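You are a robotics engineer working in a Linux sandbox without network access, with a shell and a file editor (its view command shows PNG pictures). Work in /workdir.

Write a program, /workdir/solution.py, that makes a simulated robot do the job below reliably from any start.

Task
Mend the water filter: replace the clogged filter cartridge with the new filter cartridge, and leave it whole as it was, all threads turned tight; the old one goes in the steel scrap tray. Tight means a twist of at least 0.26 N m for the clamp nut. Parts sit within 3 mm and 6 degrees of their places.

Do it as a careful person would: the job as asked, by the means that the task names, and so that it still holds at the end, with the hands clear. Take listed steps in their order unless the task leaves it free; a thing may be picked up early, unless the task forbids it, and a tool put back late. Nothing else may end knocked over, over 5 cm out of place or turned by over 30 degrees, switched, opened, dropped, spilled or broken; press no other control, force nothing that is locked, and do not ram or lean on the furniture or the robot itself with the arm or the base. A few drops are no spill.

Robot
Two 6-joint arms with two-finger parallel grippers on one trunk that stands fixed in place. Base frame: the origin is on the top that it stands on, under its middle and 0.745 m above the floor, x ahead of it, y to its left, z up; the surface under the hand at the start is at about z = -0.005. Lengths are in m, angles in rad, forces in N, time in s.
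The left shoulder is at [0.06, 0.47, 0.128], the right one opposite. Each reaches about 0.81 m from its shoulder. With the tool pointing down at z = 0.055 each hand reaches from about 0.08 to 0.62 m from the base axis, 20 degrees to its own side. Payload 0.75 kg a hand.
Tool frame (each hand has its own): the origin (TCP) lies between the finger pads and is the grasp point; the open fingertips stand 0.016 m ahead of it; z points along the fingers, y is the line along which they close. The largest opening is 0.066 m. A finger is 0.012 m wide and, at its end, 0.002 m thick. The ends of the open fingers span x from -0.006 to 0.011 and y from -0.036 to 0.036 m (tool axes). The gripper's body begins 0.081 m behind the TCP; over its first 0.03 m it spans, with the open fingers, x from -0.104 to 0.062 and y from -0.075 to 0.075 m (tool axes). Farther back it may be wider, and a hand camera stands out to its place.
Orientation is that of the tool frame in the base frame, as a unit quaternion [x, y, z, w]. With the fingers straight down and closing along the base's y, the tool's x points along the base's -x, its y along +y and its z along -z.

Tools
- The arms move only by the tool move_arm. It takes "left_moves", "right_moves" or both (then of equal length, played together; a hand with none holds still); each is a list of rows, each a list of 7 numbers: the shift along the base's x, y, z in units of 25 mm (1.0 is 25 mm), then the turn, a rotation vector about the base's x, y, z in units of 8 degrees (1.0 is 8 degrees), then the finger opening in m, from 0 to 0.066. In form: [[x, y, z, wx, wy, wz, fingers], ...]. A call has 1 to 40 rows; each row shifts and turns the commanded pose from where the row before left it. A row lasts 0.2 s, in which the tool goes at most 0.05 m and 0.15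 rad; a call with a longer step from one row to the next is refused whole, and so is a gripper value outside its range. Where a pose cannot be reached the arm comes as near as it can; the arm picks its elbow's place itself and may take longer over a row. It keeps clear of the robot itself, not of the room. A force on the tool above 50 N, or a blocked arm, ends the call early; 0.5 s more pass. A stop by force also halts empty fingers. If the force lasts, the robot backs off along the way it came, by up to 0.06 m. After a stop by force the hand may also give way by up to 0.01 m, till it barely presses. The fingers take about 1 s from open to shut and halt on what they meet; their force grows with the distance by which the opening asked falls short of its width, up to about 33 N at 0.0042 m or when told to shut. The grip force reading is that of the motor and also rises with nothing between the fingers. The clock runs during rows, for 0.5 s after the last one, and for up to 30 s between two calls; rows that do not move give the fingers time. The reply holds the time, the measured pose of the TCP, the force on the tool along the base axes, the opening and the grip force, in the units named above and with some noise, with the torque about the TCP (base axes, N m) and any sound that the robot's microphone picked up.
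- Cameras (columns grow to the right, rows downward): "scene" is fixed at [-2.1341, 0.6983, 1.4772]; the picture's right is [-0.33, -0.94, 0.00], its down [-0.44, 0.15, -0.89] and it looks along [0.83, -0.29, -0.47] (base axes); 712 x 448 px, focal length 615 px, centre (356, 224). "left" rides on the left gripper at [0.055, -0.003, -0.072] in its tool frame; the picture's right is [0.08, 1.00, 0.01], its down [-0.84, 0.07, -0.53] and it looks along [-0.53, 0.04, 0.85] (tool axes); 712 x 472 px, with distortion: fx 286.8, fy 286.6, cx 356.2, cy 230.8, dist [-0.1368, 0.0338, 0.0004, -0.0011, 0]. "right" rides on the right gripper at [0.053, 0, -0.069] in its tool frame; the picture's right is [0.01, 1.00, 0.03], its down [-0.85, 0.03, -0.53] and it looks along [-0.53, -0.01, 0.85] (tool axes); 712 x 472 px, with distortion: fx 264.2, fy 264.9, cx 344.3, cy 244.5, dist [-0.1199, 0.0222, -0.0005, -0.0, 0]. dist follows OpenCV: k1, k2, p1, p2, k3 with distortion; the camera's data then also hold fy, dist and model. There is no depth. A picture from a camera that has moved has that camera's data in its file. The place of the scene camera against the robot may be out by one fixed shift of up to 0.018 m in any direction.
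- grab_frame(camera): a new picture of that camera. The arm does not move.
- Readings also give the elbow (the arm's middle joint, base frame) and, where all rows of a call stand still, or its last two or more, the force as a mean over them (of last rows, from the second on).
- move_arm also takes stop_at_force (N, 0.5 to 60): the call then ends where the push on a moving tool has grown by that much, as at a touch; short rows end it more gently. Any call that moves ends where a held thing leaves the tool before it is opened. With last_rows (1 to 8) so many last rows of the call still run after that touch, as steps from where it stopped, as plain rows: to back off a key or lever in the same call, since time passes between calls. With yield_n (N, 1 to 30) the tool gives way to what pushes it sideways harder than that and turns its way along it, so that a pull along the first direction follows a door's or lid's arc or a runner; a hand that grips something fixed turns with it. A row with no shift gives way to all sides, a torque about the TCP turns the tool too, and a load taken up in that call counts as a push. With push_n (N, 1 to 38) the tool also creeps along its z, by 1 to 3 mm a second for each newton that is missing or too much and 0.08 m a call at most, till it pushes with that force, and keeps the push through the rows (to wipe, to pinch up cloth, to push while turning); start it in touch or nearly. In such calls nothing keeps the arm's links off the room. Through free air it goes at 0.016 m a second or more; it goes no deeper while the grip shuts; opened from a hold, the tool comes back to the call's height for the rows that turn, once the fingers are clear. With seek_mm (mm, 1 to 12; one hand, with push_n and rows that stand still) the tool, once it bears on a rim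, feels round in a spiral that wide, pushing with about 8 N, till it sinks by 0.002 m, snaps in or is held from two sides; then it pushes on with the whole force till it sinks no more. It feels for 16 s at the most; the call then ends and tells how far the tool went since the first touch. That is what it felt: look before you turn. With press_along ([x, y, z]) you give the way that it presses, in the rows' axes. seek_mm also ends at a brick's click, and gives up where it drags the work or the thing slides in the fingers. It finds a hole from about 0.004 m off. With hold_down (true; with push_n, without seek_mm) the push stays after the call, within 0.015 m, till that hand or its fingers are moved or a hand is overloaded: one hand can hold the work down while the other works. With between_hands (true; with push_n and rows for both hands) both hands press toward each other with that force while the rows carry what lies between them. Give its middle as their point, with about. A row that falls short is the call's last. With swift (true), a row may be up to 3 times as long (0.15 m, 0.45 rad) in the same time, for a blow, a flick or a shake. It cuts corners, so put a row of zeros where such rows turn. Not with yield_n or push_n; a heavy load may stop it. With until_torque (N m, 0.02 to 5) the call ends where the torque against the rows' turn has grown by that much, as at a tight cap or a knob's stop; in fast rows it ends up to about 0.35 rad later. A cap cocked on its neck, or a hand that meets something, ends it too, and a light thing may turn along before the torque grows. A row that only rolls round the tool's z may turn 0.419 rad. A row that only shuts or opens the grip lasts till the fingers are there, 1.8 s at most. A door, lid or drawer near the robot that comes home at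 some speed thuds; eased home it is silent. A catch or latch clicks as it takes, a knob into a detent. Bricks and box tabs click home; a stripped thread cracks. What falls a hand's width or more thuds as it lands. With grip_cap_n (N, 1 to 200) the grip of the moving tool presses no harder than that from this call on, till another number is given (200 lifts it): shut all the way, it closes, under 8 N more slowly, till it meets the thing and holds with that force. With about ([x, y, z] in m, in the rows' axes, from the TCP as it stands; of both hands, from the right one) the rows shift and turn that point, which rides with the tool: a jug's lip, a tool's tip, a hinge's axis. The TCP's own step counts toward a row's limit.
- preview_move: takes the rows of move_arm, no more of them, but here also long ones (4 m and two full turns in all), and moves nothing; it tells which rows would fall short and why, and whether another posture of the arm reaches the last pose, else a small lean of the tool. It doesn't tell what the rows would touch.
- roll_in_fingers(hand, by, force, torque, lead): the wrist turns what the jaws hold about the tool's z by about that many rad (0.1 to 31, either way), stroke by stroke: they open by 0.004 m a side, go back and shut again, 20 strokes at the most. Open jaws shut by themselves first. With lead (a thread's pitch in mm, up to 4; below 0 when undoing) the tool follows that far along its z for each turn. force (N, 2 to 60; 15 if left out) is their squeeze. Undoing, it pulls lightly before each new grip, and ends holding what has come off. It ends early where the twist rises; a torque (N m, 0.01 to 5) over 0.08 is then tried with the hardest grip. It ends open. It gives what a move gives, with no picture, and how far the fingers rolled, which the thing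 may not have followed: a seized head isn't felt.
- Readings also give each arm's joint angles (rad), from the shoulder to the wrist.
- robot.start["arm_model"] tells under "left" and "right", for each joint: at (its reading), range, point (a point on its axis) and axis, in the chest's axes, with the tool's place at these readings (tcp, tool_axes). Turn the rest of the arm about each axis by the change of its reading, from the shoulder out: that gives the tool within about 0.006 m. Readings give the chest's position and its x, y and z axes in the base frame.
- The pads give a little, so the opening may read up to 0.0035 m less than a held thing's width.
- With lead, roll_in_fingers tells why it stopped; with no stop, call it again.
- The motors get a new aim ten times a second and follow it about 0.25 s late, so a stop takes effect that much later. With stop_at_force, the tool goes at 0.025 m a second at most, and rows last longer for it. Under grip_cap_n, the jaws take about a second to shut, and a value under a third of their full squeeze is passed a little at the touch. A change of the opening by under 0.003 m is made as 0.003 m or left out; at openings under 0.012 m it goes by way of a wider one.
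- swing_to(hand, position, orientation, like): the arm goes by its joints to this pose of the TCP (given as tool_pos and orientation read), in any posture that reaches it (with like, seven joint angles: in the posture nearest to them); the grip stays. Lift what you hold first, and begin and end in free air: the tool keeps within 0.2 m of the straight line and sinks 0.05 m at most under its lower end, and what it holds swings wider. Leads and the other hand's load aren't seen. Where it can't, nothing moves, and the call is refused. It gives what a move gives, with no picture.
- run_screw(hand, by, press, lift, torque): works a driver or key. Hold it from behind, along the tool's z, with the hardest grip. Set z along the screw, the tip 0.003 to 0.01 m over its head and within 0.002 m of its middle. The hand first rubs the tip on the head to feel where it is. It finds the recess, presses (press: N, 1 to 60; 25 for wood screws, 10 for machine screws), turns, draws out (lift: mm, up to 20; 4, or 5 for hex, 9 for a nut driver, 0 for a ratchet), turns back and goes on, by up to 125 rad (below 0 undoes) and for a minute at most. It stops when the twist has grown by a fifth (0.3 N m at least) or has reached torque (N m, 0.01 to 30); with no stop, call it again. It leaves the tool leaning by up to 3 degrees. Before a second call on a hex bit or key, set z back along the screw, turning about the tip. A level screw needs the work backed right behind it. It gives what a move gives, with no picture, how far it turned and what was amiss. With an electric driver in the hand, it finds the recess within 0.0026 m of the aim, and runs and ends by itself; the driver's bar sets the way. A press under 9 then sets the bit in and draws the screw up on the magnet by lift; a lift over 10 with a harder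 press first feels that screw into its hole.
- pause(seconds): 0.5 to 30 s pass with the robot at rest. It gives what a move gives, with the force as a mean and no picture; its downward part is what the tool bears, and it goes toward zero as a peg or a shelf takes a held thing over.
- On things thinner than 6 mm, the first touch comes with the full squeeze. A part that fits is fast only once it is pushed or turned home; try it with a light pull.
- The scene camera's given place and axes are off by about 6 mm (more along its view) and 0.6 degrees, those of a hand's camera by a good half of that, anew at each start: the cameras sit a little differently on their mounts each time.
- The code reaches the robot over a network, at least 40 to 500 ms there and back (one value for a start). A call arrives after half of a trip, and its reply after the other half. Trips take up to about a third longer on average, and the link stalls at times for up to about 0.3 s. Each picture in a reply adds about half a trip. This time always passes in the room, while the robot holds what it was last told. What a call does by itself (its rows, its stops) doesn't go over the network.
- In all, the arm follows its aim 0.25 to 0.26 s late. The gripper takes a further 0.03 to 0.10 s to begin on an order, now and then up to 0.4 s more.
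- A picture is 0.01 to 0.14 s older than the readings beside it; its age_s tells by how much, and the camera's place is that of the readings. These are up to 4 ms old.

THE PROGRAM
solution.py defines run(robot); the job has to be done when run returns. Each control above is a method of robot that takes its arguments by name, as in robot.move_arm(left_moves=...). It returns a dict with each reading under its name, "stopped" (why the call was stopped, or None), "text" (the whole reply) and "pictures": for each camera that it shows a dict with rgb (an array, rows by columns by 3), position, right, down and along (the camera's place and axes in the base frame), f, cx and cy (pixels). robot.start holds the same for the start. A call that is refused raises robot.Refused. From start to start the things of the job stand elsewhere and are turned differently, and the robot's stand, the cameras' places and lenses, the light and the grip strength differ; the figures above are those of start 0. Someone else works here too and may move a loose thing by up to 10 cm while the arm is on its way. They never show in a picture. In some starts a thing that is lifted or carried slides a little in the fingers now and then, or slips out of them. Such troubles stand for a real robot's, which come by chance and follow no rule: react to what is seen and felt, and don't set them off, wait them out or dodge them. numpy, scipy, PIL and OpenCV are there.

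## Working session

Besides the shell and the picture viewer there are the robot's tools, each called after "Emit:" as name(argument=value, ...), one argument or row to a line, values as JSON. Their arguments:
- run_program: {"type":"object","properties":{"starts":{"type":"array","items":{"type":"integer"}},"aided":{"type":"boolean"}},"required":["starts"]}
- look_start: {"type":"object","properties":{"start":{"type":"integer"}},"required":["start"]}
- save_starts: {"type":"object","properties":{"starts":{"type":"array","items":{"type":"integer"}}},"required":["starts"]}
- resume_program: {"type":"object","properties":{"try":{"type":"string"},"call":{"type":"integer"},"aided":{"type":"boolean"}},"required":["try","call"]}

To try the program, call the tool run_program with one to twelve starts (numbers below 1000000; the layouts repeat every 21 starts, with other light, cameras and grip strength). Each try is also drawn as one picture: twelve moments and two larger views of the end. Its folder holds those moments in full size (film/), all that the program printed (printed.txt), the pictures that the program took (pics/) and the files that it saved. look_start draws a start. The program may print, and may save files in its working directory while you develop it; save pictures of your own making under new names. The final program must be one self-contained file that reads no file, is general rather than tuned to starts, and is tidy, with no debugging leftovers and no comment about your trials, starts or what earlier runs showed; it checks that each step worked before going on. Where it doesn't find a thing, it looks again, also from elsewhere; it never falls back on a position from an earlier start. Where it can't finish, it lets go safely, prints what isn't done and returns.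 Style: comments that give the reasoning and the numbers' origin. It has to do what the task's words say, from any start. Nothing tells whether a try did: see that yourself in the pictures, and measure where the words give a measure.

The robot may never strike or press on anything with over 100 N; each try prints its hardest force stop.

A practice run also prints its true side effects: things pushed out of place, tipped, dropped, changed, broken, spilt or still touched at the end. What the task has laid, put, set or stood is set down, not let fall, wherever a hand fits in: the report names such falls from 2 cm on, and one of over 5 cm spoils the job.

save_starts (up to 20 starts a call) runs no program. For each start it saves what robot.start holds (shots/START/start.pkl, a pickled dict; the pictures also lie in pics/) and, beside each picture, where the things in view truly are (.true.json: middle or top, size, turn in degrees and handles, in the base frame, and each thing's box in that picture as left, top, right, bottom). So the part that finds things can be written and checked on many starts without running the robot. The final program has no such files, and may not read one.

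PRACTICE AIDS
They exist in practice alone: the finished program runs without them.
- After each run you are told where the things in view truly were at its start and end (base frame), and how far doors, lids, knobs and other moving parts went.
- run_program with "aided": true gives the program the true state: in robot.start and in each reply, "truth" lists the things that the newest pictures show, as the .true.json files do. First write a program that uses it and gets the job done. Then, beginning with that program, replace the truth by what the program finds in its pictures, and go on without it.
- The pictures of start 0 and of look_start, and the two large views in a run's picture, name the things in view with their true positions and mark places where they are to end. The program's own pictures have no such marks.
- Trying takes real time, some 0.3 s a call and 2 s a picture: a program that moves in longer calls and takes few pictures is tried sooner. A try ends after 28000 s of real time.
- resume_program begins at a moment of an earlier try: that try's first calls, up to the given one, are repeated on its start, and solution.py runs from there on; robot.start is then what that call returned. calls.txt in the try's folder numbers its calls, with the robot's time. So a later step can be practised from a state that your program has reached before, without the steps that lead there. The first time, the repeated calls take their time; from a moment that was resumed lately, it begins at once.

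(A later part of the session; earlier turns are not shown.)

```bash
cd /workdir && cat src/30_view.py src/40_arm.py
```

```text
# ------------------------------------------------------------------- seeing

class View:
    """One picture of a hand camera, with the arm's readings at that moment."""

    def __init__(self, arm, picture):
        self.arm, self.reading, self.joints, self.opening = arm, arm.reading, arm.joints, arm.opening
        self.rgb = cv2.GaussianBlur(np.array(picture['rgb'], np.uint8), (0, 0), 0.6)
        self.focal = np.array([picture['f'], picture.get('fy', picture['f'])])
        self.centre = np.array([picture['cx'], picture['cy']]) - 0.5    # array indices name pixel middles
        self.distortion = picture.get('dist', np.zeros(5))
        self.told = self.told_pose(picture)
        self.jacobian = arm.kinematics(self.joints)[1]
        self.covers = []            # (shape, its pose in the camera frame) of things that hide others
        self.block_fingers()

    @staticmethod
    def told_pose(picture):
        axes = np.c_[picture['right'], picture['down'], picture['along']]
        return frame(picture['position'], rotation_vector(axes))

    def tool(self, errors=None):
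        """The true pose of the tool. The camera's data give the reading with more digits."""
        return self.arm.corrected(self.told @ inv(self.arm.told_mount), self.jacobian, errors)

    def camera(self, errors=None):
        return self.tool(errors) @ self.arm.mount(errors)

    def pixels(self, points):
        """Where points of the camera frame are in the picture; far outside, if it can't show them."""
        depth = np.maximum(points[..., 2], 1e-4)
        x, y = np.clip(points[..., 0] / depth, -3, 3), np.clip(points[..., 1] / depth, -3, 3)
        k1, k2, p1, p2, k3 = self.distortion
        r = x * x + y * y
        gain = np.where(r < 3.5, 1 + r * (k1 + r * (k2 + r * k3)), 2)
        bent = np.stack([x * gain + 2 * p1 * x * y + p2 * (r + 2 * x * x),
                         y * gain + 2 * p2 * x * y + p1 * (r + 2 * y * y)], -1)
        return bent * self.focal + self.centre

    def block_fingers(self):
        self.mount = self.arm.mount()
        self.blocked = np.zeros(self.rgb.shape[:2], np.uint8)
        for side in (-1, 1):
            hull = Fingers(self.opening).placed(Fingers.HULL, side)
            points = carry(inv(self.mount), np.linspace(hull[:, None], hull[None], 9).reshape(-1, 3))
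            points = points[norm(points[:, :2], axis=1) < 1.85 * points[:, 2]]
            cv2.fillConvexPoly(self.blocked, cv2.convexHull(self.pixels(points).astype(np.int32)), 1)
        self.blocked = cv2.dilate(self.blocked, np.ones((9, 9), np.uint8))

    def inside(self, pixels):
        height, width = self.blocked.shape
        return np.all((pixels > 3) & (pixels < (width - 4, height - 4)), axis=-1)

    def shows(self, pixels):
        inside = self.inside(pixels)
        column, row = np.moveaxis(np.where(inside[..., None], pixels, 0).astype(int), -1, 0)
        return inside & (self.blocked[row, column] == 0)

    def project(self, points):
        """The pixels of points in the base frame."""
        return self.pixels(carry(inv(self.camera()), points))

    def colours(self, pixels):
        return cv2.remap(self.rgb, pixels.astype(np.float32), None, cv2.INTER_LINEAR,
                         borderMode=cv2.BORDER_REPLICATE).astype(np.float32)

    def looks(self):
        """For each pixel two figures of tint and one of brightness, and how fast its colour changes."""
        soft = np.log(cv2.GaussianBlur(self.rgb.astype(np.float32), (0, 0), 1.4) + 8)
        slope = np.hypot(cv2.Sobel(soft, -1, 1, 0), cv2.Sobel(soft, -1, 0, 1)).max(2) / 8
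        return np.dstack([-np.diff(soft, axis=2), soft.mean(2)]), slope

    def bare(self):
        """A mask of the large, smooth patches with the table's tint, in light or shadow."""
        (looks, slope), usual = self.looks(), self.arm.table_looks
        depth = looks[..., :2] @ usual[:2] / (usual[:2] @ usual[:2])     # sheen pales it, shadow deepens it
        hue = looks[..., :2] @ unit(usual[1::-1] * (1, -1))
        alike = (np.abs(hue) < 0.09) & (np.abs(depth - 1.05) < 0.55) & (looks[..., 2] < usual[2] + 0.6)
        mask = cv2.erode((alike & (slope < 0.05) & (self.blocked == 0)).astype(np.uint8), np.ones((3, 3)))
        _, labels, statistics, _ = cv2.connectedComponentsWithStats(mask, connectivity=4)
        return mask * (statistics[:, cv2.CC_STAT_AREA] > 1500)[labels]

    def sees_table_through(self, points):
        return cv2.remap(self.bare, self.project(points).astype(np.float32), None, cv2.INTER_NEAREST) > 0

    def outline(self, shape, pose):
        """The visible edge points of a shape (pose: in the camera frame), their pixels and normals."""
        rows = shape.outline(inv(pose)[:3, 3])
        points = carry(pose, rows[:, :3])
        pixels = self.pixels(points)
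        along = unit(self.pixels(carry(pose, rows[:, :3] + 1e-4 * rows[:, 3:])) - pixels)
        # The camera looks out from between the pads' planes, so the fingers hide nothing in there.
        between = np.abs(carry(self.mount, points)[:, 1]) < self.opening / 2 + 3 * MM
        seen = np.where(between | isinstance(shape, Fingers), self.inside(pixels), self.shows(pixels))
        for cover, place in self.covers:
            if cover is not shape:
                back = inv(place)
                seen &= ~cover.hides(carry(back, points), back[:3, 3], 1.5 * MM)
        return rows[seen, :3], pixels[seen], along[seen, ::-1] * (-1, 1)

    def edges(self, pixels, normals, reach):
        """For each point, how far along its normal the clearest edge lies, and its strength."""
        steps = np.arange(-reach - 1, reach + 1.1, 0.5)
        lines = pixels[:, None] + steps[:, None] * normals[:, None]
        beside = normals[:, None, ::-1] * (-1, 1)
        profile = sum(self.colours(lines + k * beside) for k in (-1, 0, 1)) / 3
        slope = norm(profile[:, 2:] - profile[:, :-2], axis=2)
        before, here, after, steps = slope[:, :-2], slope[:, 1:-1], slope[:, 2:], steps[2:-2]
        peaks = here * ((here >= before) & (here >= after))
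        best = np.arange(len(pixels)), np.argmax(peaks * np.exp(-0.5 * (steps / reach) ** 2), axis=1)
        bend = np.minimum(before[best] - 2 * here[best] + after[best], -1e-6)
        return steps[best[1]] + 0.25 * np.clip((before[best] - after[best]) / bend, -1, 1), peaks[best]

    def edge_maps(self, border):
        """For eight directions: how much of an edge with that normal lies at or beside each pixel."""
        soft = cv2.GaussianBlur(self.rgb.astype(np.float32), (0, 0), 0.8)
        dx, dy = cv2.Sobel(soft, -1, 1, 0, scale=1 / 8), cv2.Sobel(soft, -1, 0, 1, scale=1 / 8)
        xx, xy, yy = (dx * dx).sum(2), (dx * dy).sum(2), (dy * dy).sum(2)
        maps = []
        for angle in np.arange(8) * np.pi / 8:
            c, s = float(np.cos(angle)), float(np.sin(angle))
            across = np.abs(c * c * xx + 2 * c * s * xy + s * s * yy)
            edge = np.clip((np.sqrt(across) - 1.5 * np.sqrt(np.abs(xx + yy - across))) / 8, 0, 1)
            edge = cv2.GaussianBlur(cv2.dilate(edge, np.ones((3, 3))), (0, 0), 1.2)
            edge[self.blocked > 0] = 0.2        # what is hidden speaks neither for nor against
            maps.append(np.pad(edge, border, constant_values=0.2))
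        return maps

    def slide(self, shape, guesses, reach):
        """Slide the outline of each guessed pose (base frame) over the picture, by up to reach pixels.
        Gives, best first: the score (0 to 1), the guess, and the guess swung round the camera to
        where it matched."""
        maps, camera, found = self.edge_maps(reach), self.camera(), []
        back = inv(camera)
        for guess in guesses:
            points, pixels, normals = self.outline(shape, back @ guess)
            if len(points) < 30:
                continue
            kinds = np.round(np.arctan2(normals[:, 1], normals[:, 0]) * 8 / np.pi).astype(int) % 8
            score = sum(maps[kind][row:row + 2 * reach + 1, column:column + 2 * reach + 1]
                        for (column, row), kind in zip(np.round(pixels).astype(int), kinds)) / len(points)
            shift = np.array(np.unravel_index(score.argmax(), score.shape))[::-1] - reach
            found.append((score.max(), guess, carry(back @ guess, points).mean(0), shift))
        for score, guess, middle, shift in sorted(found, key=lambda entry: -entry[0]):
            swing = np.cross(unit(middle), self.ray(self.pixels(middle) + shift))
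            yield score, guess, camera @ frame(turn=swing) @ back @ guess

    def ray(self, pixel):
        point = np.r_[(pixel - self.centre) / self.focal, 1]
        for _ in range(8):
            point[:2] += (pixel - self.pixels(point)) / self.focal
        return unit(point)


Fit = collections.namedtuple('Fit', 'values support count')


def fit(sightings, poses, start, spread, reaches=(6, 4, 3, 2), prior=None, guesses=None):
    """Adjust some values till the shapes' outlines lie on the pictures' edges.

    sightings: pairs of view and shape. poses(values): each shape's pose in its camera frame.
    The values are drawn toward `prior` as far as `spread` says. Edges are sought within each
    of the reaches (pixels) in turn, at first round the `guesses` if there are any.
    Support is, for each sighting, the share of its outline that found an edge."""
    values, spread = np.array(start, float), np.array(spread, float)
    prior = values.copy() if prior is None else prior
    for reach in reaches:
        matches = []
        for (view, shape), pose in zip(sightings, guesses or poses(values)):
            points, pixels, normals = view.outline(shape, pose)
            shift, strength = view.edges(pixels, normals, reach) if len(points) else np.zeros((2, 0))
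            matches.append((view, points, pixels + shift[:, None] * normals, normals, strength > 3))
        found = np.concatenate([match[4] for match in matches])

        def misses(trial):
            return np.concatenate([((view.pixels(carry(pose, points)) - edge) * normals).sum(1)
                                   for (view, points, edge, normals, _), pose in zip(matches, poses(trial))])

        # Gauss-Newton. Edges far from the outline belong to something else and count little.
        for tolerance in (50, 10, 3) if guesses else (reach / 3, reach / 4):
            miss = misses(values)
            slopes = np.array([misses(values + step) - miss for step in np.diag(spread * 1e-3)]) * 1e3
            weighted = slopes * found / (1 + (miss / tolerance) ** 2)
            values -= spread * np.linalg.solve(weighted @ slopes.T + np.eye(len(values)),
                                               weighted @ miss + (values - prior) / spread)
        guesses = None
    counts = [len(match[1]) for match in matches]
    hits = np.split(found & (np.abs(misses(values)) < 1), np.cumsum(counts)[:-1])
    return Fit(values, np.array([hit.sum() / max(len(hit), 1) for hit in hits]), np.array(counts))


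# --------------------------------------------------------------------- arms

OPEN = 0.066
TIPS = 0.016        # from the TCP to the fingertips
STIFFNESS = 2000    # N/m, measured by pressing on the table
TOUCH = 3.5         # N; five times the noise of a force reading


class Arm:
    """One arm. All poses that go in and out are true ones: readings with the fitted errors added."""
    JOINTS = [0, 1, 3, 4, 5, 6]                 # the third of the seven readings is no joint
    # What may be wrong, and by about how much: the six joints' zeros (rad), their sag (rad for
    # each m of lever), and the camera's place (m) and turn (rad) on its bracket.
    ERROR_SPREAD = np.r_[0.015, 0.015, 0.015, 0.04, 0.04, 0.04, 0.01, 0.01, 0.01, 0.01,
                         0.002, 0.002, 0.004, 0.005, 0.005, 0.005]

    def __init__(self, robot, side):
        self.robot, self.side = robot, side
        self.sign = 1 if side == 'left' else -1
        model = robot.start['arm_model'][side]
        self.chest = frame(robot.start['chest position'])
        self.zero, self.limits, self.points, self.axes = (
            np.array(model[key])[self.JOINTS] for key in ('at', 'range', 'point', 'axis'))
        self.tool_at_zero = frame(model['tcp'], rotation_vector(np.transpose(model['tool_axes'])))
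        self.shoulder = carry(self.chest, self.points[1])
        self.wrist = carry(inv(self.tool_at_zero), self.points[4])
        self.length = norm(self.points[2] - self.points[1]) + norm(self.points[4] - self.points[2])
        self.errors = np.zeros(len(self.ERROR_SPREAD))
        self.note(robot.start)
        self.command, self.fingers = self.reading, OPEN
        self.drags = collections.deque([2.0], 9)    # the joints' friction (N) in the last free descents
        self.told_mount = inv(self.reading) @ View.told_pose(robot.start['pictures'][side])
        self.table_looks = None
        self.part = self.held = None            # what the fingers hold, and its pose in the tool frame

    def note(self, reply):
        side = self.side
        self.reply = reply
        self.reading = frame(reply[side + '_tool_pos'], Rotation.from_quat(reply[side + '_orientation']).as_rotvec())
        self.joints = np.array(reply[side + '_joint angles'])[self.JOINTS]
        self.opening = reply[side + '_opening']
        self.force = np.array(reply[side + '_ft_force'])
        self.twist = -self.reading[:3, 2] @ reply[side + '_wrist_torque']

    def kinematics(self, joints):
        """The tool's pose, its Jacobian and a point on each joint's axis."""
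        pose, axes, points = self.chest, [], []
        for axis, point, angle in zip(self.axes, self.points, joints - self.zero):
            axes.append(pose[:3, :3] @ axis)
            points.append(carry(pose, point))
            turn = frame(turn=axis * angle)
            turn[:3, 3] = point - turn[:3, :3] @ point
            pose = pose @ turn
        pose = pose @ self.tool_at_zero
        return pose, np.c_[np.cross(axes, pose[:3, 3] - points), axes].T, np.array(points)

    def corrected(self, reading, jacobian, errors=None):
        errors = self.errors if errors is None else errors
        # The Jacobian's third row is the lever with which weight at the tool turns each joint.
        angles = errors[:6] - np.r_[0, errors[6:10], 0] * jacobian[2]
        pose = reading
        for column, angle in zip(jacobian.T[::-1], angles[::-1]):
            pivot = reading[:3, 3] + np.cross(column[3:], column[:3])
            turn = frame(turn=column[3:] * angle)
            turn[:3, 3] = pivot - turn[:3, :3] @ pivot
            pose = turn @ pose
        return pose

    def mount(self, errors=None):
        """The camera's pose in the tool frame."""
        errors = self.errors if errors is None else errors
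        return self.told_mount @ frame(errors[10:13], errors[13:16])

    @property
    def pose(self):
        return self.corrected(self.reading, self.kinematics(self.joints)[1])

    @property
    def slant(self):
        """How far the held part's top is turned from the palm toward the camera's side."""
        return np.arctan2(self.held[0, 2], -self.held[2, 2])

    def bearing(self, pose):
        away = pose[:2, 3] - self.shoulder[:2]
        return np.arctan2(away[1], away[0])

    def wrist_turn(self, pose):
        return wrapped(heading(pose) - self.bearing(pose))

    def overreach(self, pose):
        """How much farther out a pose lies than the arm reaches with its elbow still 30 degrees bent."""
        away = carry(pose, self.wrist) - self.shoulder
        return norm(away[:2]) - np.sqrt(max((self.length * np.cos(15 * DEG)) ** 2 - away[2] ** 2, 0))

    def within_reach(self, pose):
        return stepped(pose, np.r_[unit(self.shoulder[:2] - pose[:2, 3]) * max(self.overreach(pose), 0), 0])

    def posture(self, pose):
        """The joint readings at which the tool truly has this pose, or nearly so at a joint's end."""
        joints = np.array([-self.sign * self.bearing(pose), 0.2, 1.5, 0, 1.4, self.sign * self.wrist_turn(pose)])
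        for _ in range(40):
            reading, jacobian, _ = self.kinematics(joints)
            miss = gap(pose, self.corrected(reading, jacobian))
            joints[5] = wrapped(joints[5])
            allowed = np.clip(joints, self.limits[:, 0] + 0.03, self.limits[:, 1] - 0.03)
            if norm(miss) < 1e-4 and norm(joints - allowed) < 0.2:
                return allowed
            step = np.linalg.solve(jacobian.T @ jacobian + 1e-5 * np.eye(6), jacobian.T @ miss)
            joints = joints + step / max(1, 2 * np.abs(step).max())
        raise Mishap('the %s hand cannot reach %s' % (self.side, pose[:3, 3].round(3)))

    def way(self, poses, pace=0.03):
        """Poses a row apart along straight lines, turning the way round that the wrist's range allows."""
        way = poses[:1]
        for start, end in zip(poses, poses[1:]):
            spin = self.bearing(end) + self.wrist_turn(end) - self.bearing(start) - self.wrist_turn(start)
            rest = gap(stepped(end, (0, 0, 0, 0, 0, -spin)), start)
            count = int(max(norm(rest[:3]) / pace, (abs(spin) + norm(rest[3:])) / 0.14)) + 1
            way += [stepped(stepped(start, rest * t), (0, 0, 0, 0, 0, spin * t))
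                    for t in np.arange(1, count + 1) / count]
        return way

    def look(self):
        view = View(self, self.robot.grab_frame(camera=self.side)['pictures'][self.side])
        if self.part:
            view.covers.append((self.part.shape, inv(self.mount()) @ self.held @ self.part.size))
        keep(view)  #DEV
        return view

    def send(self, steps, **options):
        """Play shifts and turns (m, rad) as rows, keeping track of the commanded pose."""
        rows = [[*(step[:3] / 0.025), *(step[3:] / (8 * DEG)), self.fingers] for step in steps]
        reply = self.robot.move_arm(**{self.side + '_moves': np.array(rows).tolist()}, **options)
        self.note(reply)
        for step in steps:
            self.command = stepped(self.command, step)
        DEV['state'].setdefault('moves', []).append((self.side, DEV['calls'], self.command, self.reading, self.joints, self.force, self.opening, self.twist))  #DEV
        if reply['stopped']:
            log('  STOPPED', self.side, reply['stopped'], mm(self.lag[:3]), self.force)  #DEV
            self.command = self.reading         # the robot, too, goes on from where it got to
        if self.part and ('left the tool' in str(reply['stopped']) or self.opening < 4 * MM):
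            part, self.part = self.part, None
            part.pose = self.pose @ self.held
            raise Slip(part)
        return reply['stopped']

    @property
    def lag(self):
        return gap(self.command, self.reading)

    def shift(self, step, pace=0.01):
        """Move by a shift and turn in even rows of at most pace m."""
        step = np.r_[step, np.zeros(6 - len(step))]
        count = min(int(max(norm(step[:3]) / pace, norm(step[3:]) / 0.13)) + 1, 39)
        before = self.reading[2, 3]
        stopped = self.send([step / count] * count + [np.zeros(6)])
        if stopped:
            raise Mishap('the %s hand was stopped: %s' % (self.side, stopped))
        if self.reading[2, 3] - before < min(0.8 * step[2], -1.5 * MM):
            self.drags.append(self.force[2])

    def go(self, *poses):
        """Go through these poses in free air."""
        self.follow(self.way([self.command] + [self.kinematics(self.posture(pose))[0] for pose in poses]))

    def swing(self, pose):
        """Go to a pose in free air with all joints turning evenly, which suits large leans."""
        postures = np.linspace(self.joints, self.posture(pose), 38)
        self.follow([self.command] + [self.kinematics(joints)[0] for joints in postures])

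    def follow(self, way):
        steps = [gap(b, a) for a, b in zip(way, way[1:])] + [np.zeros(6)] * 2
        for first in range(0, len(steps), 40):
            stopped = self.send(steps[first:first + 40])
            if stopped:
                raise Mishap('the %s hand was stopped: %s' % (self.side, stopped))
        if norm(self.lag[:3]) > 0.022 or norm(self.lag[3:]) > 6 * DEG:       # more than friction explains
            log('  SHORT', self.side, mm(self.lag[:3]), self.lag[3:] / DEG, self.force)  #DEV
            self.command = self.reading
            raise Mishap('the %s hand fell short of its aim' % self.side)

    def trim(self, pose, within=0.6 * MM, height=1.5 * MM, tries=14):
        """The joints stick, so nudge the command by what is missing till the readings agree."""
        for _ in range(tries):
            miss = gap(pose, self.pose)
            if norm(miss[:2]) < within and abs(miss[2]) < height and norm(miss[3:5]) < within / 0.06:
                break
            miss[2] *= abs(miss[2]) > height
            self.shift(np.clip(0.7 * miss, -0.02, 0.02))
        miss = gap(pose, self.pose); log('  trim', _, mm(miss[:3]), (miss[3:] / DEG).round(1), 'lag', mm(self.lag[:3]))  #DEV

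    def pressed(self, way=DOWN):
        """The force (N) with which something stands against the tool."""
        return -self.force @ way - np.median(self.drags)

    def sink(self, pose, stride=8 * MM, way=DOWN):
        """Go on to a pose in steps, the first ones short, or till a touch. Gives the distance that is left."""
        for count in range(70):
            miss, pressed = gap(pose, self.pose), self.pressed(way)
            left = miss[:3] @ way
            if left < 0.7 * MM or pressed > TOUCH:
                break
            ahead = min(left + 0.5 * MM, 2 * MM if count < 4 or pressed > TOUCH / 2 else stride)
            self.shift(0.5 * miss + np.r_[(ahead - 0.5 * left) * way, 0, 0, 0], 4 * MM)
        log('  sink', count, mm(miss[:3]), (miss[3:] / DEG).round(1), 'lag', mm(self.lag[:3]), 'pressed %.1f' % pressed, self.force)  #DEV
        return left

    def ease(self, force):
        """Rise by enough to press no harder than this."""
        if self.pressed() > force + 1:
            self.shift((0, 0, (self.pressed() - force) / STIFFNESS))

    def stir(self, radius, lean):
        """Circle twice round the present command, leaning so that the fingers point outward, and come back."""
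        angles = np.linspace(0, 4 * np.pi, 21)
        x, y = np.array([np.cos(angles), np.sin(angles)]) * np.minimum(1, np.minimum(angles, 4 * np.pi - angles) / np.pi)
        self.send(list(np.diff(np.c_[radius * x, radius * y, 0 * x, lean * y, -lean * x, 0 * x], axis=0)))

    def release(self):
        """Stop pressing first, or the hand would dive when the fingers open."""
        self.part = None
        self.ease(-1)
        self.grip(self.opening + 0.02)

    def grip(self, opening, **options):
        self.fingers = float(np.clip(opening, 0, OPEN))
        self.send([np.zeros(6)] * 2, **options)

    def seize(self, part, width):
        """Shut the fingers on a part; they set it square and in the middle. The pads give by up to 4 mm."""
        self.grip(0)
        log('  grip', part.name, mm(self.opening - width))  #DEV
        if not -6 * MM < self.opening - width < 3 * MM:
            raise Mishap('the fingers missed the %s' % part.name)
        seen = inv(self.pose) @ part.pose
        self.part, self.held = part, frame(seen[:3, 3] * (1, 0, 1), (0, np.arctan2(seen[0, 2], seen[2, 2]), 0))

    def roll(self, angle, pace=0.4, **options):
        """Turn the last joint alone; counterclockwise seen from above."""
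        count = int(abs(angle) / pace) + 1
        return self.send([np.r_[0, 0, 0, -self.command[:3, 2] * angle / count]] * count + [np.zeros(6)], **options)
```

```bash
cd /workdir && cat src/50_survey.py src/55_things.py src/58_table.py
```

```text
# ------------------------------------------------------- the filter's housing

class Housing:
    """The filter's housing is bolted down, so it also serves to calibrate the arms."""

    def __init__(self, values):
        self.values = np.array(values, float)        # x, y, z, yaw, scale
        self.sightings = []                          # view, shape, its place in the housing's frame

    @staticmethod
    def placed(values):
        return frame(values[:3], (0, 0, values[3]), values[4])

    @property
    def pose(self):
        return self.placed(self.values)

    @property
    def scale(self):
        return self.values[4]

    @property
    def table(self):
        return self.values[2] - HOUSING_HEIGHT * self.scale

    def match(self, view, reach):
        """The whole filter's pose in the camera frame, when the camera's place is only roughly known."""
        guesses = [self.placed(self.values + (0, 0, lift, turn * DEG, 0))
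                   for turn in range(-9, 10, 3) for lift in (-0.015, 0, 0.015)]
        pose = inv(view.camera()) @ next(view.slide(WHOLE, guesses, reach), [self.pose])[-1]
        result = fit([(view, WHOLE)], lambda v: [pose @ frame(v[:3], v[3:])], np.zeros(6),
                     [0.02] * 3 + [0.08] * 3, (8, 6, 4, 3, 2))
        good = result.support[0] if result.count[0] > 150 else 0
        return good, pose @ frame(result.values[:3], result.values[3:])

    @classmethod
    def find(cls, views):
        """Try each blue patch of about the housing's size, either way round."""
        cell = 2 * MM
        xs, ys = np.arange(-0.05, 0.55, cell), np.arange(-0.5, 0.5, cell)
        best = 0.6, None
        for view in views:
            pixels = view.project(grid(xs, ys, HOUSING_HEIGHT))
            red, green, blue = np.moveaxis(cv2.blur(view.colours(pixels), (3, 3)), -1, 0)
            patch = (view.shows(pixels) & (np.maximum(blue, green) > 1.15 * red + 2)).astype(np.uint8)
            patch = cv2.morphologyEx(patch, cv2.MORPH_OPEN, np.ones((3, 3)))
            for contour in cv2.findContours(patch, cv2.RETR_EXTERNAL, cv2.CHAIN_APPROX_SIMPLE)[0]:
                corners = cv2.boxPoints(cv2.minAreaRect(contour))[:, ::-1] * cell + (xs[0], ys[0])
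                short, long = sorted((corners[1] - corners[0], corners[2] - corners[1]), key=norm)
                if not (0.16 < norm(long) < 0.27 and 0.08 < norm(short) < 0.16):
                    continue
                for way in (unit(long), -unit(long)):
                    # The rod stands 40 mm from the middle of the top.
                    guess = cls([*(corners.mean(0) - 0.04 * way), HOUSING_HEIGHT, np.arctan2(way[1], way[0]), 1])
                    support, pose = guess.match(view, 30)
                    log('housing guess', guess.values, support)  #DEV
                    if support > best[0]:
                        pose = view.camera() @ pose
                        best = support, cls([*pose[:3, 3], np.arctan2(pose[1, 0], pose[0, 0]), 1])
            if best[0] > 0.8:
                break
        if best[1] is None:
            return None
        # The round parts match either way round, so let all pictures vote on which end has the gauge.
        return max((best[1], cls(best[1].values + (0, 0, 0, np.pi, 0))),
                   key=lambda housing: sum(housing.match(view, 50)[0] for view in views))

    def add_views(self, views):
        """Calibrate with those pictures that show the filter whole."""
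        matches = [(view, *self.match(view, 50)) for view in views]
        log('match', np.round([m[1] for m in matches], 2))  #DEV
        matches = [(view, pose) for view, support, pose in matches if support > 0.7]
        self.sightings += [(view, WHOLE, np.eye(4)) for view, _ in matches]
        self.calibrate([pose for _, pose in matches])

    def calibrate(self, newest=()):
        """Fit the housing's place and size and the arms' errors to all sightings at once; `newest` are
        the poses at which the last of them matched. The fingers' outlines hold each camera's seat."""
        views = list(dict.fromkeys(view for view, _, _ in self.sightings))
        arms = list(dict.fromkeys(view.arm for view in views))
        hands = [view for arm in arms for view in [v for v in views if v.arm is arm][:4]]

        def poses(values):
            errors = dict(zip(arms, np.split(values[5:], len(arms))))
            seen = {view: inv(view.camera(errors[view.arm])) @ self.placed(values) for view in views}
            return ([inv(view.arm.mount(errors[view.arm])) for view in hands]
                    + [seen[view] @ place for view, _, place in self.sightings])

        start = np.concatenate([self.values] + [arm.errors for arm in arms])
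        guesses = poses(start)[:-len(newest)] + newest if newest else None
        result = fit([(view, Fingers(view.opening)) for view in hands] + [entry[:2] for entry in self.sightings],
                     poses, start, np.r_[0.05, 0.05, 0.05, 0.2, 0.1, np.tile(Arm.ERROR_SPREAD, len(arms))],
                     (3, 3, 2, 2), np.r_[self.values, 0 * start[5:]], guesses)
        self.values = result.values[:5]
        for arm, errors in zip(arms, np.split(result.values[5:], len(arms))):
            arm.errors = errors
            log('cal', arm.side, (errors[:10] / DEG).round(2), mm(errors[10:13]), (errors[13:] / DEG).round(2))  #DEV
        log('housing', self.values, result.support[len(hands):].round(2))  #DEV


def find_mount(arm, views):
    """Fit the camera's seat on the hand to the fingers' outlines."""
    def poses(values):
        return [inv(arm.mount(np.r_[arm.errors[:10], values]))] * len(views)

    sightings = [(view, Fingers(view.opening)) for view in views]
    result = fit(sightings, poses, arm.errors[10:], Arm.ERROR_SPREAD[10:], (25, 18, 12, 8, 5, 3, 2))
    arm.errors[10:] = result.values
    log('mount', arm.side, mm(result.values[:3]), (result.values[3:] / DEG).round(2), result.support.round(2))  #DEV
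    for view in views:
        view.block_fingers()


def find_table_looks(arm, views):
    """The table has the commonest tint that a camera sees in front of the robot, greys apart."""
    samples = []
    for view in views:
        pixels = view.project(grid(np.arange(0.05, 0.45, 0.01), np.arange(-0.35, 0.35, 0.01), 0))
        column, row = pixels[view.shows(pixels)].astype(int).T
        samples.append(view.looks()[0][row, column])
    samples = np.vstack(samples)
    depth = norm(samples[:, :2], axis=1)
    usual = np.median(samples[depth > np.median(depth)], axis=0)
    for _ in range(3):
        usual = np.median(samples[norm((samples - usual)[:, :2], axis=1) < 0.15], axis=0)
    arm.table_looks = usual


# ------------------------------------------------------------- loose things

SEEN = 0.6          # the share of a thing's outline that has to lie on edges
Find = collections.namedtuple('Find', 'score pose view')


def best_of(finds):
    return max(finds, key=lambda find: find.score)


class Thing:
    """A loose thing: its shape, a test of its colour, and the pose in which it was last seen."""
    # How free a fit is in the thing's place (m), turn (rad), and length and width (shares).
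    FREE = (0.01, 0.01, 0.003, 0.03, 0.03, 1e-5, 1e-5, 1e-5)
    REACHES = (10, 6, 4, 3, 2)

    def __init__(self, name, shape, scale, coloured, attitudes):
        self.name, self.shape, self.coloured = name, shape, coloured
        self.size = frame(scale=scale)
        self.corners = scale * np.vstack([piece.corners for piece in shape.pieces])
        self.radius, self.height = self.corners.max(0)[1:]
        self.middle = frame((0, 0, self.height / 2))
        self.attitudes = [frame(turn=(0, 0, yaw * DEG)) @ frame(turn=(0, lean * DEG, 0)) for lean, yaw in attitudes]
        self.pose = None
        self.sure = True            # false while it has been seen from afar only

    def centre(self, pose=None):
        return ((self.pose if pose is None else pose) @ self.middle)[:3, 3]

    def refine(self, view, pose, spread=None, reaches=None):
        """Fit a guessed pose to a picture."""
        back = inv(view.camera())

        def moved(values):
            return pose @ self.middle @ frame(values[:3], values[3:6], np.r_[1 + values[6:], 1]) @ inv(self.middle)

        result = fit([(view, self.shape)], lambda values: [back @ moved(values) @ self.size],
                     np.zeros(8), spread or self.FREE, reaches or self.REACHES)
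        found = moved(result.values)
        pixels = view.outline(self.shape, back @ found @ self.size)[1]
        if len(pixels) < 30:
            return Find(0.0, pose, view)
        colour = np.median(view.colours((0.7 * pixels + 0.3 * pixels.mean(0))[None])[0], axis=0)
        DEV['colour'] = colour  #DEV
        return Find(result.support[0] * (1 if self.coloured(*colour) else 0.5), found, view)

    def likely(self, view, places):
        """Those of the places at or beside which the picture has this thing's colour rather than table."""
        steps = np.array([-0.01, 0, 0.01])
        points = places[:, None] + grid(steps, steps, self.height / 2).reshape(1, -1, 3)
        pixels = view.project(points)
        alike = self.coloured(*np.moveaxis(view.colours(pixels), -1, 0))
        return places[np.sum(alike & view.shows(pixels) & ~view.sees_table_through(points), axis=1) >= 2]

    def search(self, view, places, attitudes=None, tries=4):
        """Seek the thing at rest near any of the places, which lie 25 mm apart."""
        rests = [attitude @ inv(self.middle) for attitude in attitudes or self.attitudes]
        rests = [above(rest, -carry(rest, self.corners)[:, 2].min()) for rest in rests]
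        guesses = [frame(place) @ rest @ self.size for place in self.likely(view, places) for rest in rests]
        eye, tried, finds = view.camera()[:3, 3], [], []
        for score, guess, swung in view.slide(self.shape, guesses, int(view.focal[0] * 0.017 / (eye[2] - self.height)) + 2):
            if score < 0.25 or len(tried) == tries:
                break
            # Go along the line of sight back to the height at which the thing was thought to rest.
            old, new = (self.centre(pose @ inv(self.size)) - eye for pose in (guess, swung))
            pose = stepped(guess @ inv(self.size), new * old[2] / new[2] - old)
            if all(norm((pose - other)[:3, 3]) > 0.008 or norm((pose - other)[:3, 2]) > 0.1 for other in tried):
                tried.append(pose)
                finds.append(self.refine(view, pose, reaches=(6, 4, 3, 2)))
        return [find for find in finds if find.score > SEEN]

    def agreed(self, finds):
        """The pose that has most backing in all pictures, if at least two of them show it."""
        choices = []
        for find in finds:
            near = [other for other in finds if norm(self.centre(other.pose) - self.centre(find.pose)) < 0.014]
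            scores = {other.view: other.score for other in sorted(near, key=lambda other: other.score)}
            if len(scores) > 1:
                choices.append(find._replace(score=find.score + sum(score - SEEN for score in scores.values())))
        log('    agreed', self.name, len(finds), [(round(f.score, 2), mm(self.centre(f.pose)).tolist(), round(tilt(f.pose) / DEG)) for f in sorted(choices, key=lambda f: -f.score) if f is best_of(choices) or norm((f.pose - best_of(choices).pose)[:2, 3]) > 0.06][:2])  #DEV
        return best_of(choices).pose if choices else None


class Tray(Thing):
    FREE = (0.01, 0.01, 0.0005, 0.002, 0.002, 0.1, 0.04, 0.04)
    REACHES = (6, 4, 3, 2)

    def __init__(self):
        super().__init__('scrap tray', TRAY, 1.0, lambda r, g, b: True, [(0, yaw) for yaw in range(0, 180, 10)])

    def refine(self, view, pose, spread=None, reaches=None):
        """Many things have four straight edges; the tray also has table round it and none in it."""
        score, pose, _ = super().refine(view, pose, spread, reaches)
        rim = self.shape.pieces[0].rows[None, :, :3]
        outside = [view.sees_table_through(carry(pose, rim * (1.25, 1.25, up))) for up in (0, 1)]
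        inside = view.sees_table_through(carry(pose, rim * (0.8, 0.8, 1)))
        return Find(score - 0.5 * max(0.8 - np.mean(outside[0] | outside[1]), 0) - 2 * inside.mean(), pose, view)

    def holds(self, part):
        """Its middle lies 10 mm within the rim, and no higher than that of a standing cartridge."""
        return np.all(np.abs(carry(inv(self.pose), part.centre())) < self.corners[0] + (-0.01, -0.01, 0.012))


class Part(Thing):
    """A part of the filter; all figures are given in mm. seat: the height of its foot on the housing.
    Upright, it is taken with the fingertips at `tips` over its foot, where it has that width; else at
    its waist, where it is widest. bore_at: where its bore begins."""
    ON_ROD = (1e-4, 1e-4, 0.008, 0.001, 0.001, 1e-5, 1e-5, 1e-5)
    LEVEL = (0.002, 0.002, 1e-4, 0.003, 0.003, 1e-5, 1e-5, 1e-5)
    HELD = (0.005, 0.0015, 0.008, 0.008, 0.04, 1e-5, 1e-5, 1e-5)       # the pads set it square across
    # Lean and its direction (degrees). Where both ends are alike, the first half of them will do.
    ATTITUDES = [(lean, yaw) for lean, step in ((0, 360), (45, 45), (90, 22.5), (135, 45), (180, 360))
                 for yaw in np.arange(0, 360, step)]

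    def __init__(self, name, shape, scale, coloured, seat, width, tips, waist, bore_at=0):
        self.reversible = shape in (CARTRIDGE, COLLAR)
        super().__init__(name, shape, scale, coloured, self.ATTITUDES[:len(self.ATTITUDES) // (1 + self.reversible)])
        self.seat, self.width, self.tips, self.waist, self.bore_at = np.array([seat, width, tips, waist, bore_at]) * MM * scale
        # The pads' middle lies 2 mm off the tool's axis; only the nut, which is turned, goes on the axis.
        self.hold = frame((2 * MM * (shape is not NUT), 0, TIPS + self.tips), (0, np.pi, 0))

    def reversed(self, pose):
        """The pose with the ends swapped."""
        return pose @ frame((0, 0, self.height), (0, np.pi, 0))


# ---------------------------------------------------------- room on the table

class Table:
    """What stands on the table, and how near the hands would come to it."""
    CELL = 5 * MM
    TALLEST = 0.29          # the hands start above everything
    MARGIN = 0.03
    CORNER = np.array([-0.15, -0.62])
    XS, YS = np.arange(-0.15, 0.62, CELL), np.arange(-0.62, 0.62, CELL)

    def __init__(self, housing, views):
        """Air through which a camera sees bare table is free. All else is taken to be filled."""
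        self.housing, self.level = housing, housing.table
        layers = np.arange(0, self.TALLEST, 0.01)
        free = np.zeros((len(layers), len(self.XS), len(self.YS)), bool)
        for view in views:
            for layer, height in zip(free, layers):
                layer |= view.sees_table_through(grid(self.XS, self.YS, self.level + height))
        heights = (np.cumprod(~free, axis=0).sum(0) * 0.01).astype(np.float32)
        self.heights = cv2.morphologyEx(heights, cv2.MORPH_OPEN, np.ones((3, 3)))
        self.taken = self.heights > 0
        self.forget(HOUSING, housing.pose)
        self.things = []
        self.update()

    def distances(self, mask):
        """For each cell, how far the nearest one of the mask is."""
        return cv2.distanceTransform((~mask).astype(np.uint8), cv2.DIST_L2, 5) * self.CELL

    def relief(self, shape, pose):
        heights = np.zeros_like(self.heights)
        for piece in shape.pieces:
            corners = carry(pose, piece.corners)
            cells = np.round((corners[:, :2] - self.CORNER) / self.CELL)[:, ::-1].astype(np.int32)
            top = float(corners[:, 2].max() - self.level)
            heights = np.maximum(heights, cv2.fillConvexPoly(0 * heights, cv2.convexHull(cells), top))
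        return heights

    def forget(self, shape, pose):
        """Take a thing whose shape is known out of the rough map."""
        away = self.distances(self.relief(shape, pose) > 0)
        self.heights[away < 0.018] = 0

    def update(self, but=None):
        """Work out, for each cell of air, how far the nearest thing is."""
        reliefs = [self.relief(thing.shape, thing.pose @ thing.size) for thing in self.things if thing is not but]
        heights = np.max([self.heights, self.relief(HOUSING, self.housing.pose), *reliefs], axis=0)
        self.space = self.distances(self.taken | (heights > 0))
        across = np.array([self.distances(heights > z) for z in np.arange(0, self.TALLEST + 0.1, self.CELL)])
        self.room = across = np.minimum(across, 0.1)
        for layers in range(1, 16):
            below = np.concatenate([across[:layers], across[:-layers]])
            self.room = np.minimum(self.room, np.hypot(below, np.float32(layers * self.CELL)))

    def places(self, mask, step=5):
        return grid(self.XS, self.YS, self.level)[::step, ::step][mask[::step, ::step]]

    def crowding(self, arm, pose, opening, carried=()):
        """0 where hand, forearm and carried points (tool frame) keep their distance; 1 for each touch."""
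        fingers = [(0, side * (opening / 2 / MM + out), z, radius) for side in (-1, 1)
                   for out, z, radius in ((1, 12, 4), (6, -5, 9), (10, -25, 16), (15, -55, 25))]
        body = [(x, y, -96, 15) for x in (-90, -45, 0, 47) for y in (-60, 0, 60)]
        balls = np.array(fingers + body + [(55, 0, -70, 18), (0, 0, -170, 60)]) * MM      # camera and wrist
        wrist = carry(pose, arm.wrist)
        back = arm.shoulder - wrist
        slope = np.arctan2(back[2], norm(back[:2])) + np.arccos(min(norm(back) / arm.length, 1))
        forearm = wrist + np.outer((0.05, 0.1, 0.15), np.r_[unit(back[:2]) * np.cos(slope), np.sin(slope)])
        points = np.vstack([carry(pose, [*balls[:, :3], *carried]), forearm])
        radii = np.r_[balls[:, 3], np.zeros(len(carried)), [0.04] * 3]
        cells = np.round((points - (*self.CORNER, self.level)) / self.CELL).astype(int)[:, (2, 0, 1)]
        room = self.room[tuple(np.clip(cells, 0, np.array(self.room.shape) - 1).T)] - radii
        return np.sum(np.maximum(1 - room / self.MARGIN, 0) ** 2)

    def best_yaw(self, arm, position, opening, liking=0.02, yaws=np.arange(-180, 180, 15) * DEG, pitch=0.0):
        """The cost and heading with the most room for a hand here; by liking, the camera looks ahead."""
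        choices = []
        for yaw in yaws:
            pose = tool_pose(position, yaw, pitch)
            if abs(arm.wrist_turn(pose)) < 155 * DEG:
                cost = self.crowding(arm, pose, opening) + liking * abs(wrapped(yaw))
                choices.append((cost + 100 * max(arm.overreach(pose), 0), yaw))
        return min(choices)

    def floors(self, places):
        """The places, raised to the housing's top where they lie within its outline."""
        block = HOUSING.pieces[0].corners
        local = carry(inv(self.housing.pose), places)[:, :2]
        on_top = np.all((local > block.min(0)[:2]) & (local < block.max(0)[:2]), axis=1)
        return np.c_[places[:, :2], np.where(on_top, self.housing.pose[2, 3], self.level)]

    def travel(self, arm, goal):
        """Up, across and down to the goal, no higher than the things in the way ask for."""
        self.update(but=arm.part)
        carried = carry(arm.held, arm.part.corners[::len(arm.part.corners) // 24]) if arm.part else ()
        start, choices = arm.pose, []
        lowest = max(start[2, 3], goal[2, 3])
        for height in np.arange(lowest, max(0.36, lowest + MM), 0.02):
            stops = [arm.within_reach(above(pose, height - pose[2, 3])) for pose in (start, goal)] + [goal]
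            crowding = sum(self.crowding(arm, pose, max(arm.opening, arm.fingers), carried)
                           for pose in arm.way([start] + stops)[1:-1])
            choices.append((crowding + 5 * (height - lowest), height, stops))
        log('  travel', arm.side, mm(goal[:3, 3]), round(heading(goal) / DEG), 'cost %.2f height %.3f' % min(choices)[:2])  #DEV
        arm.go(*min(choices)[2])
```

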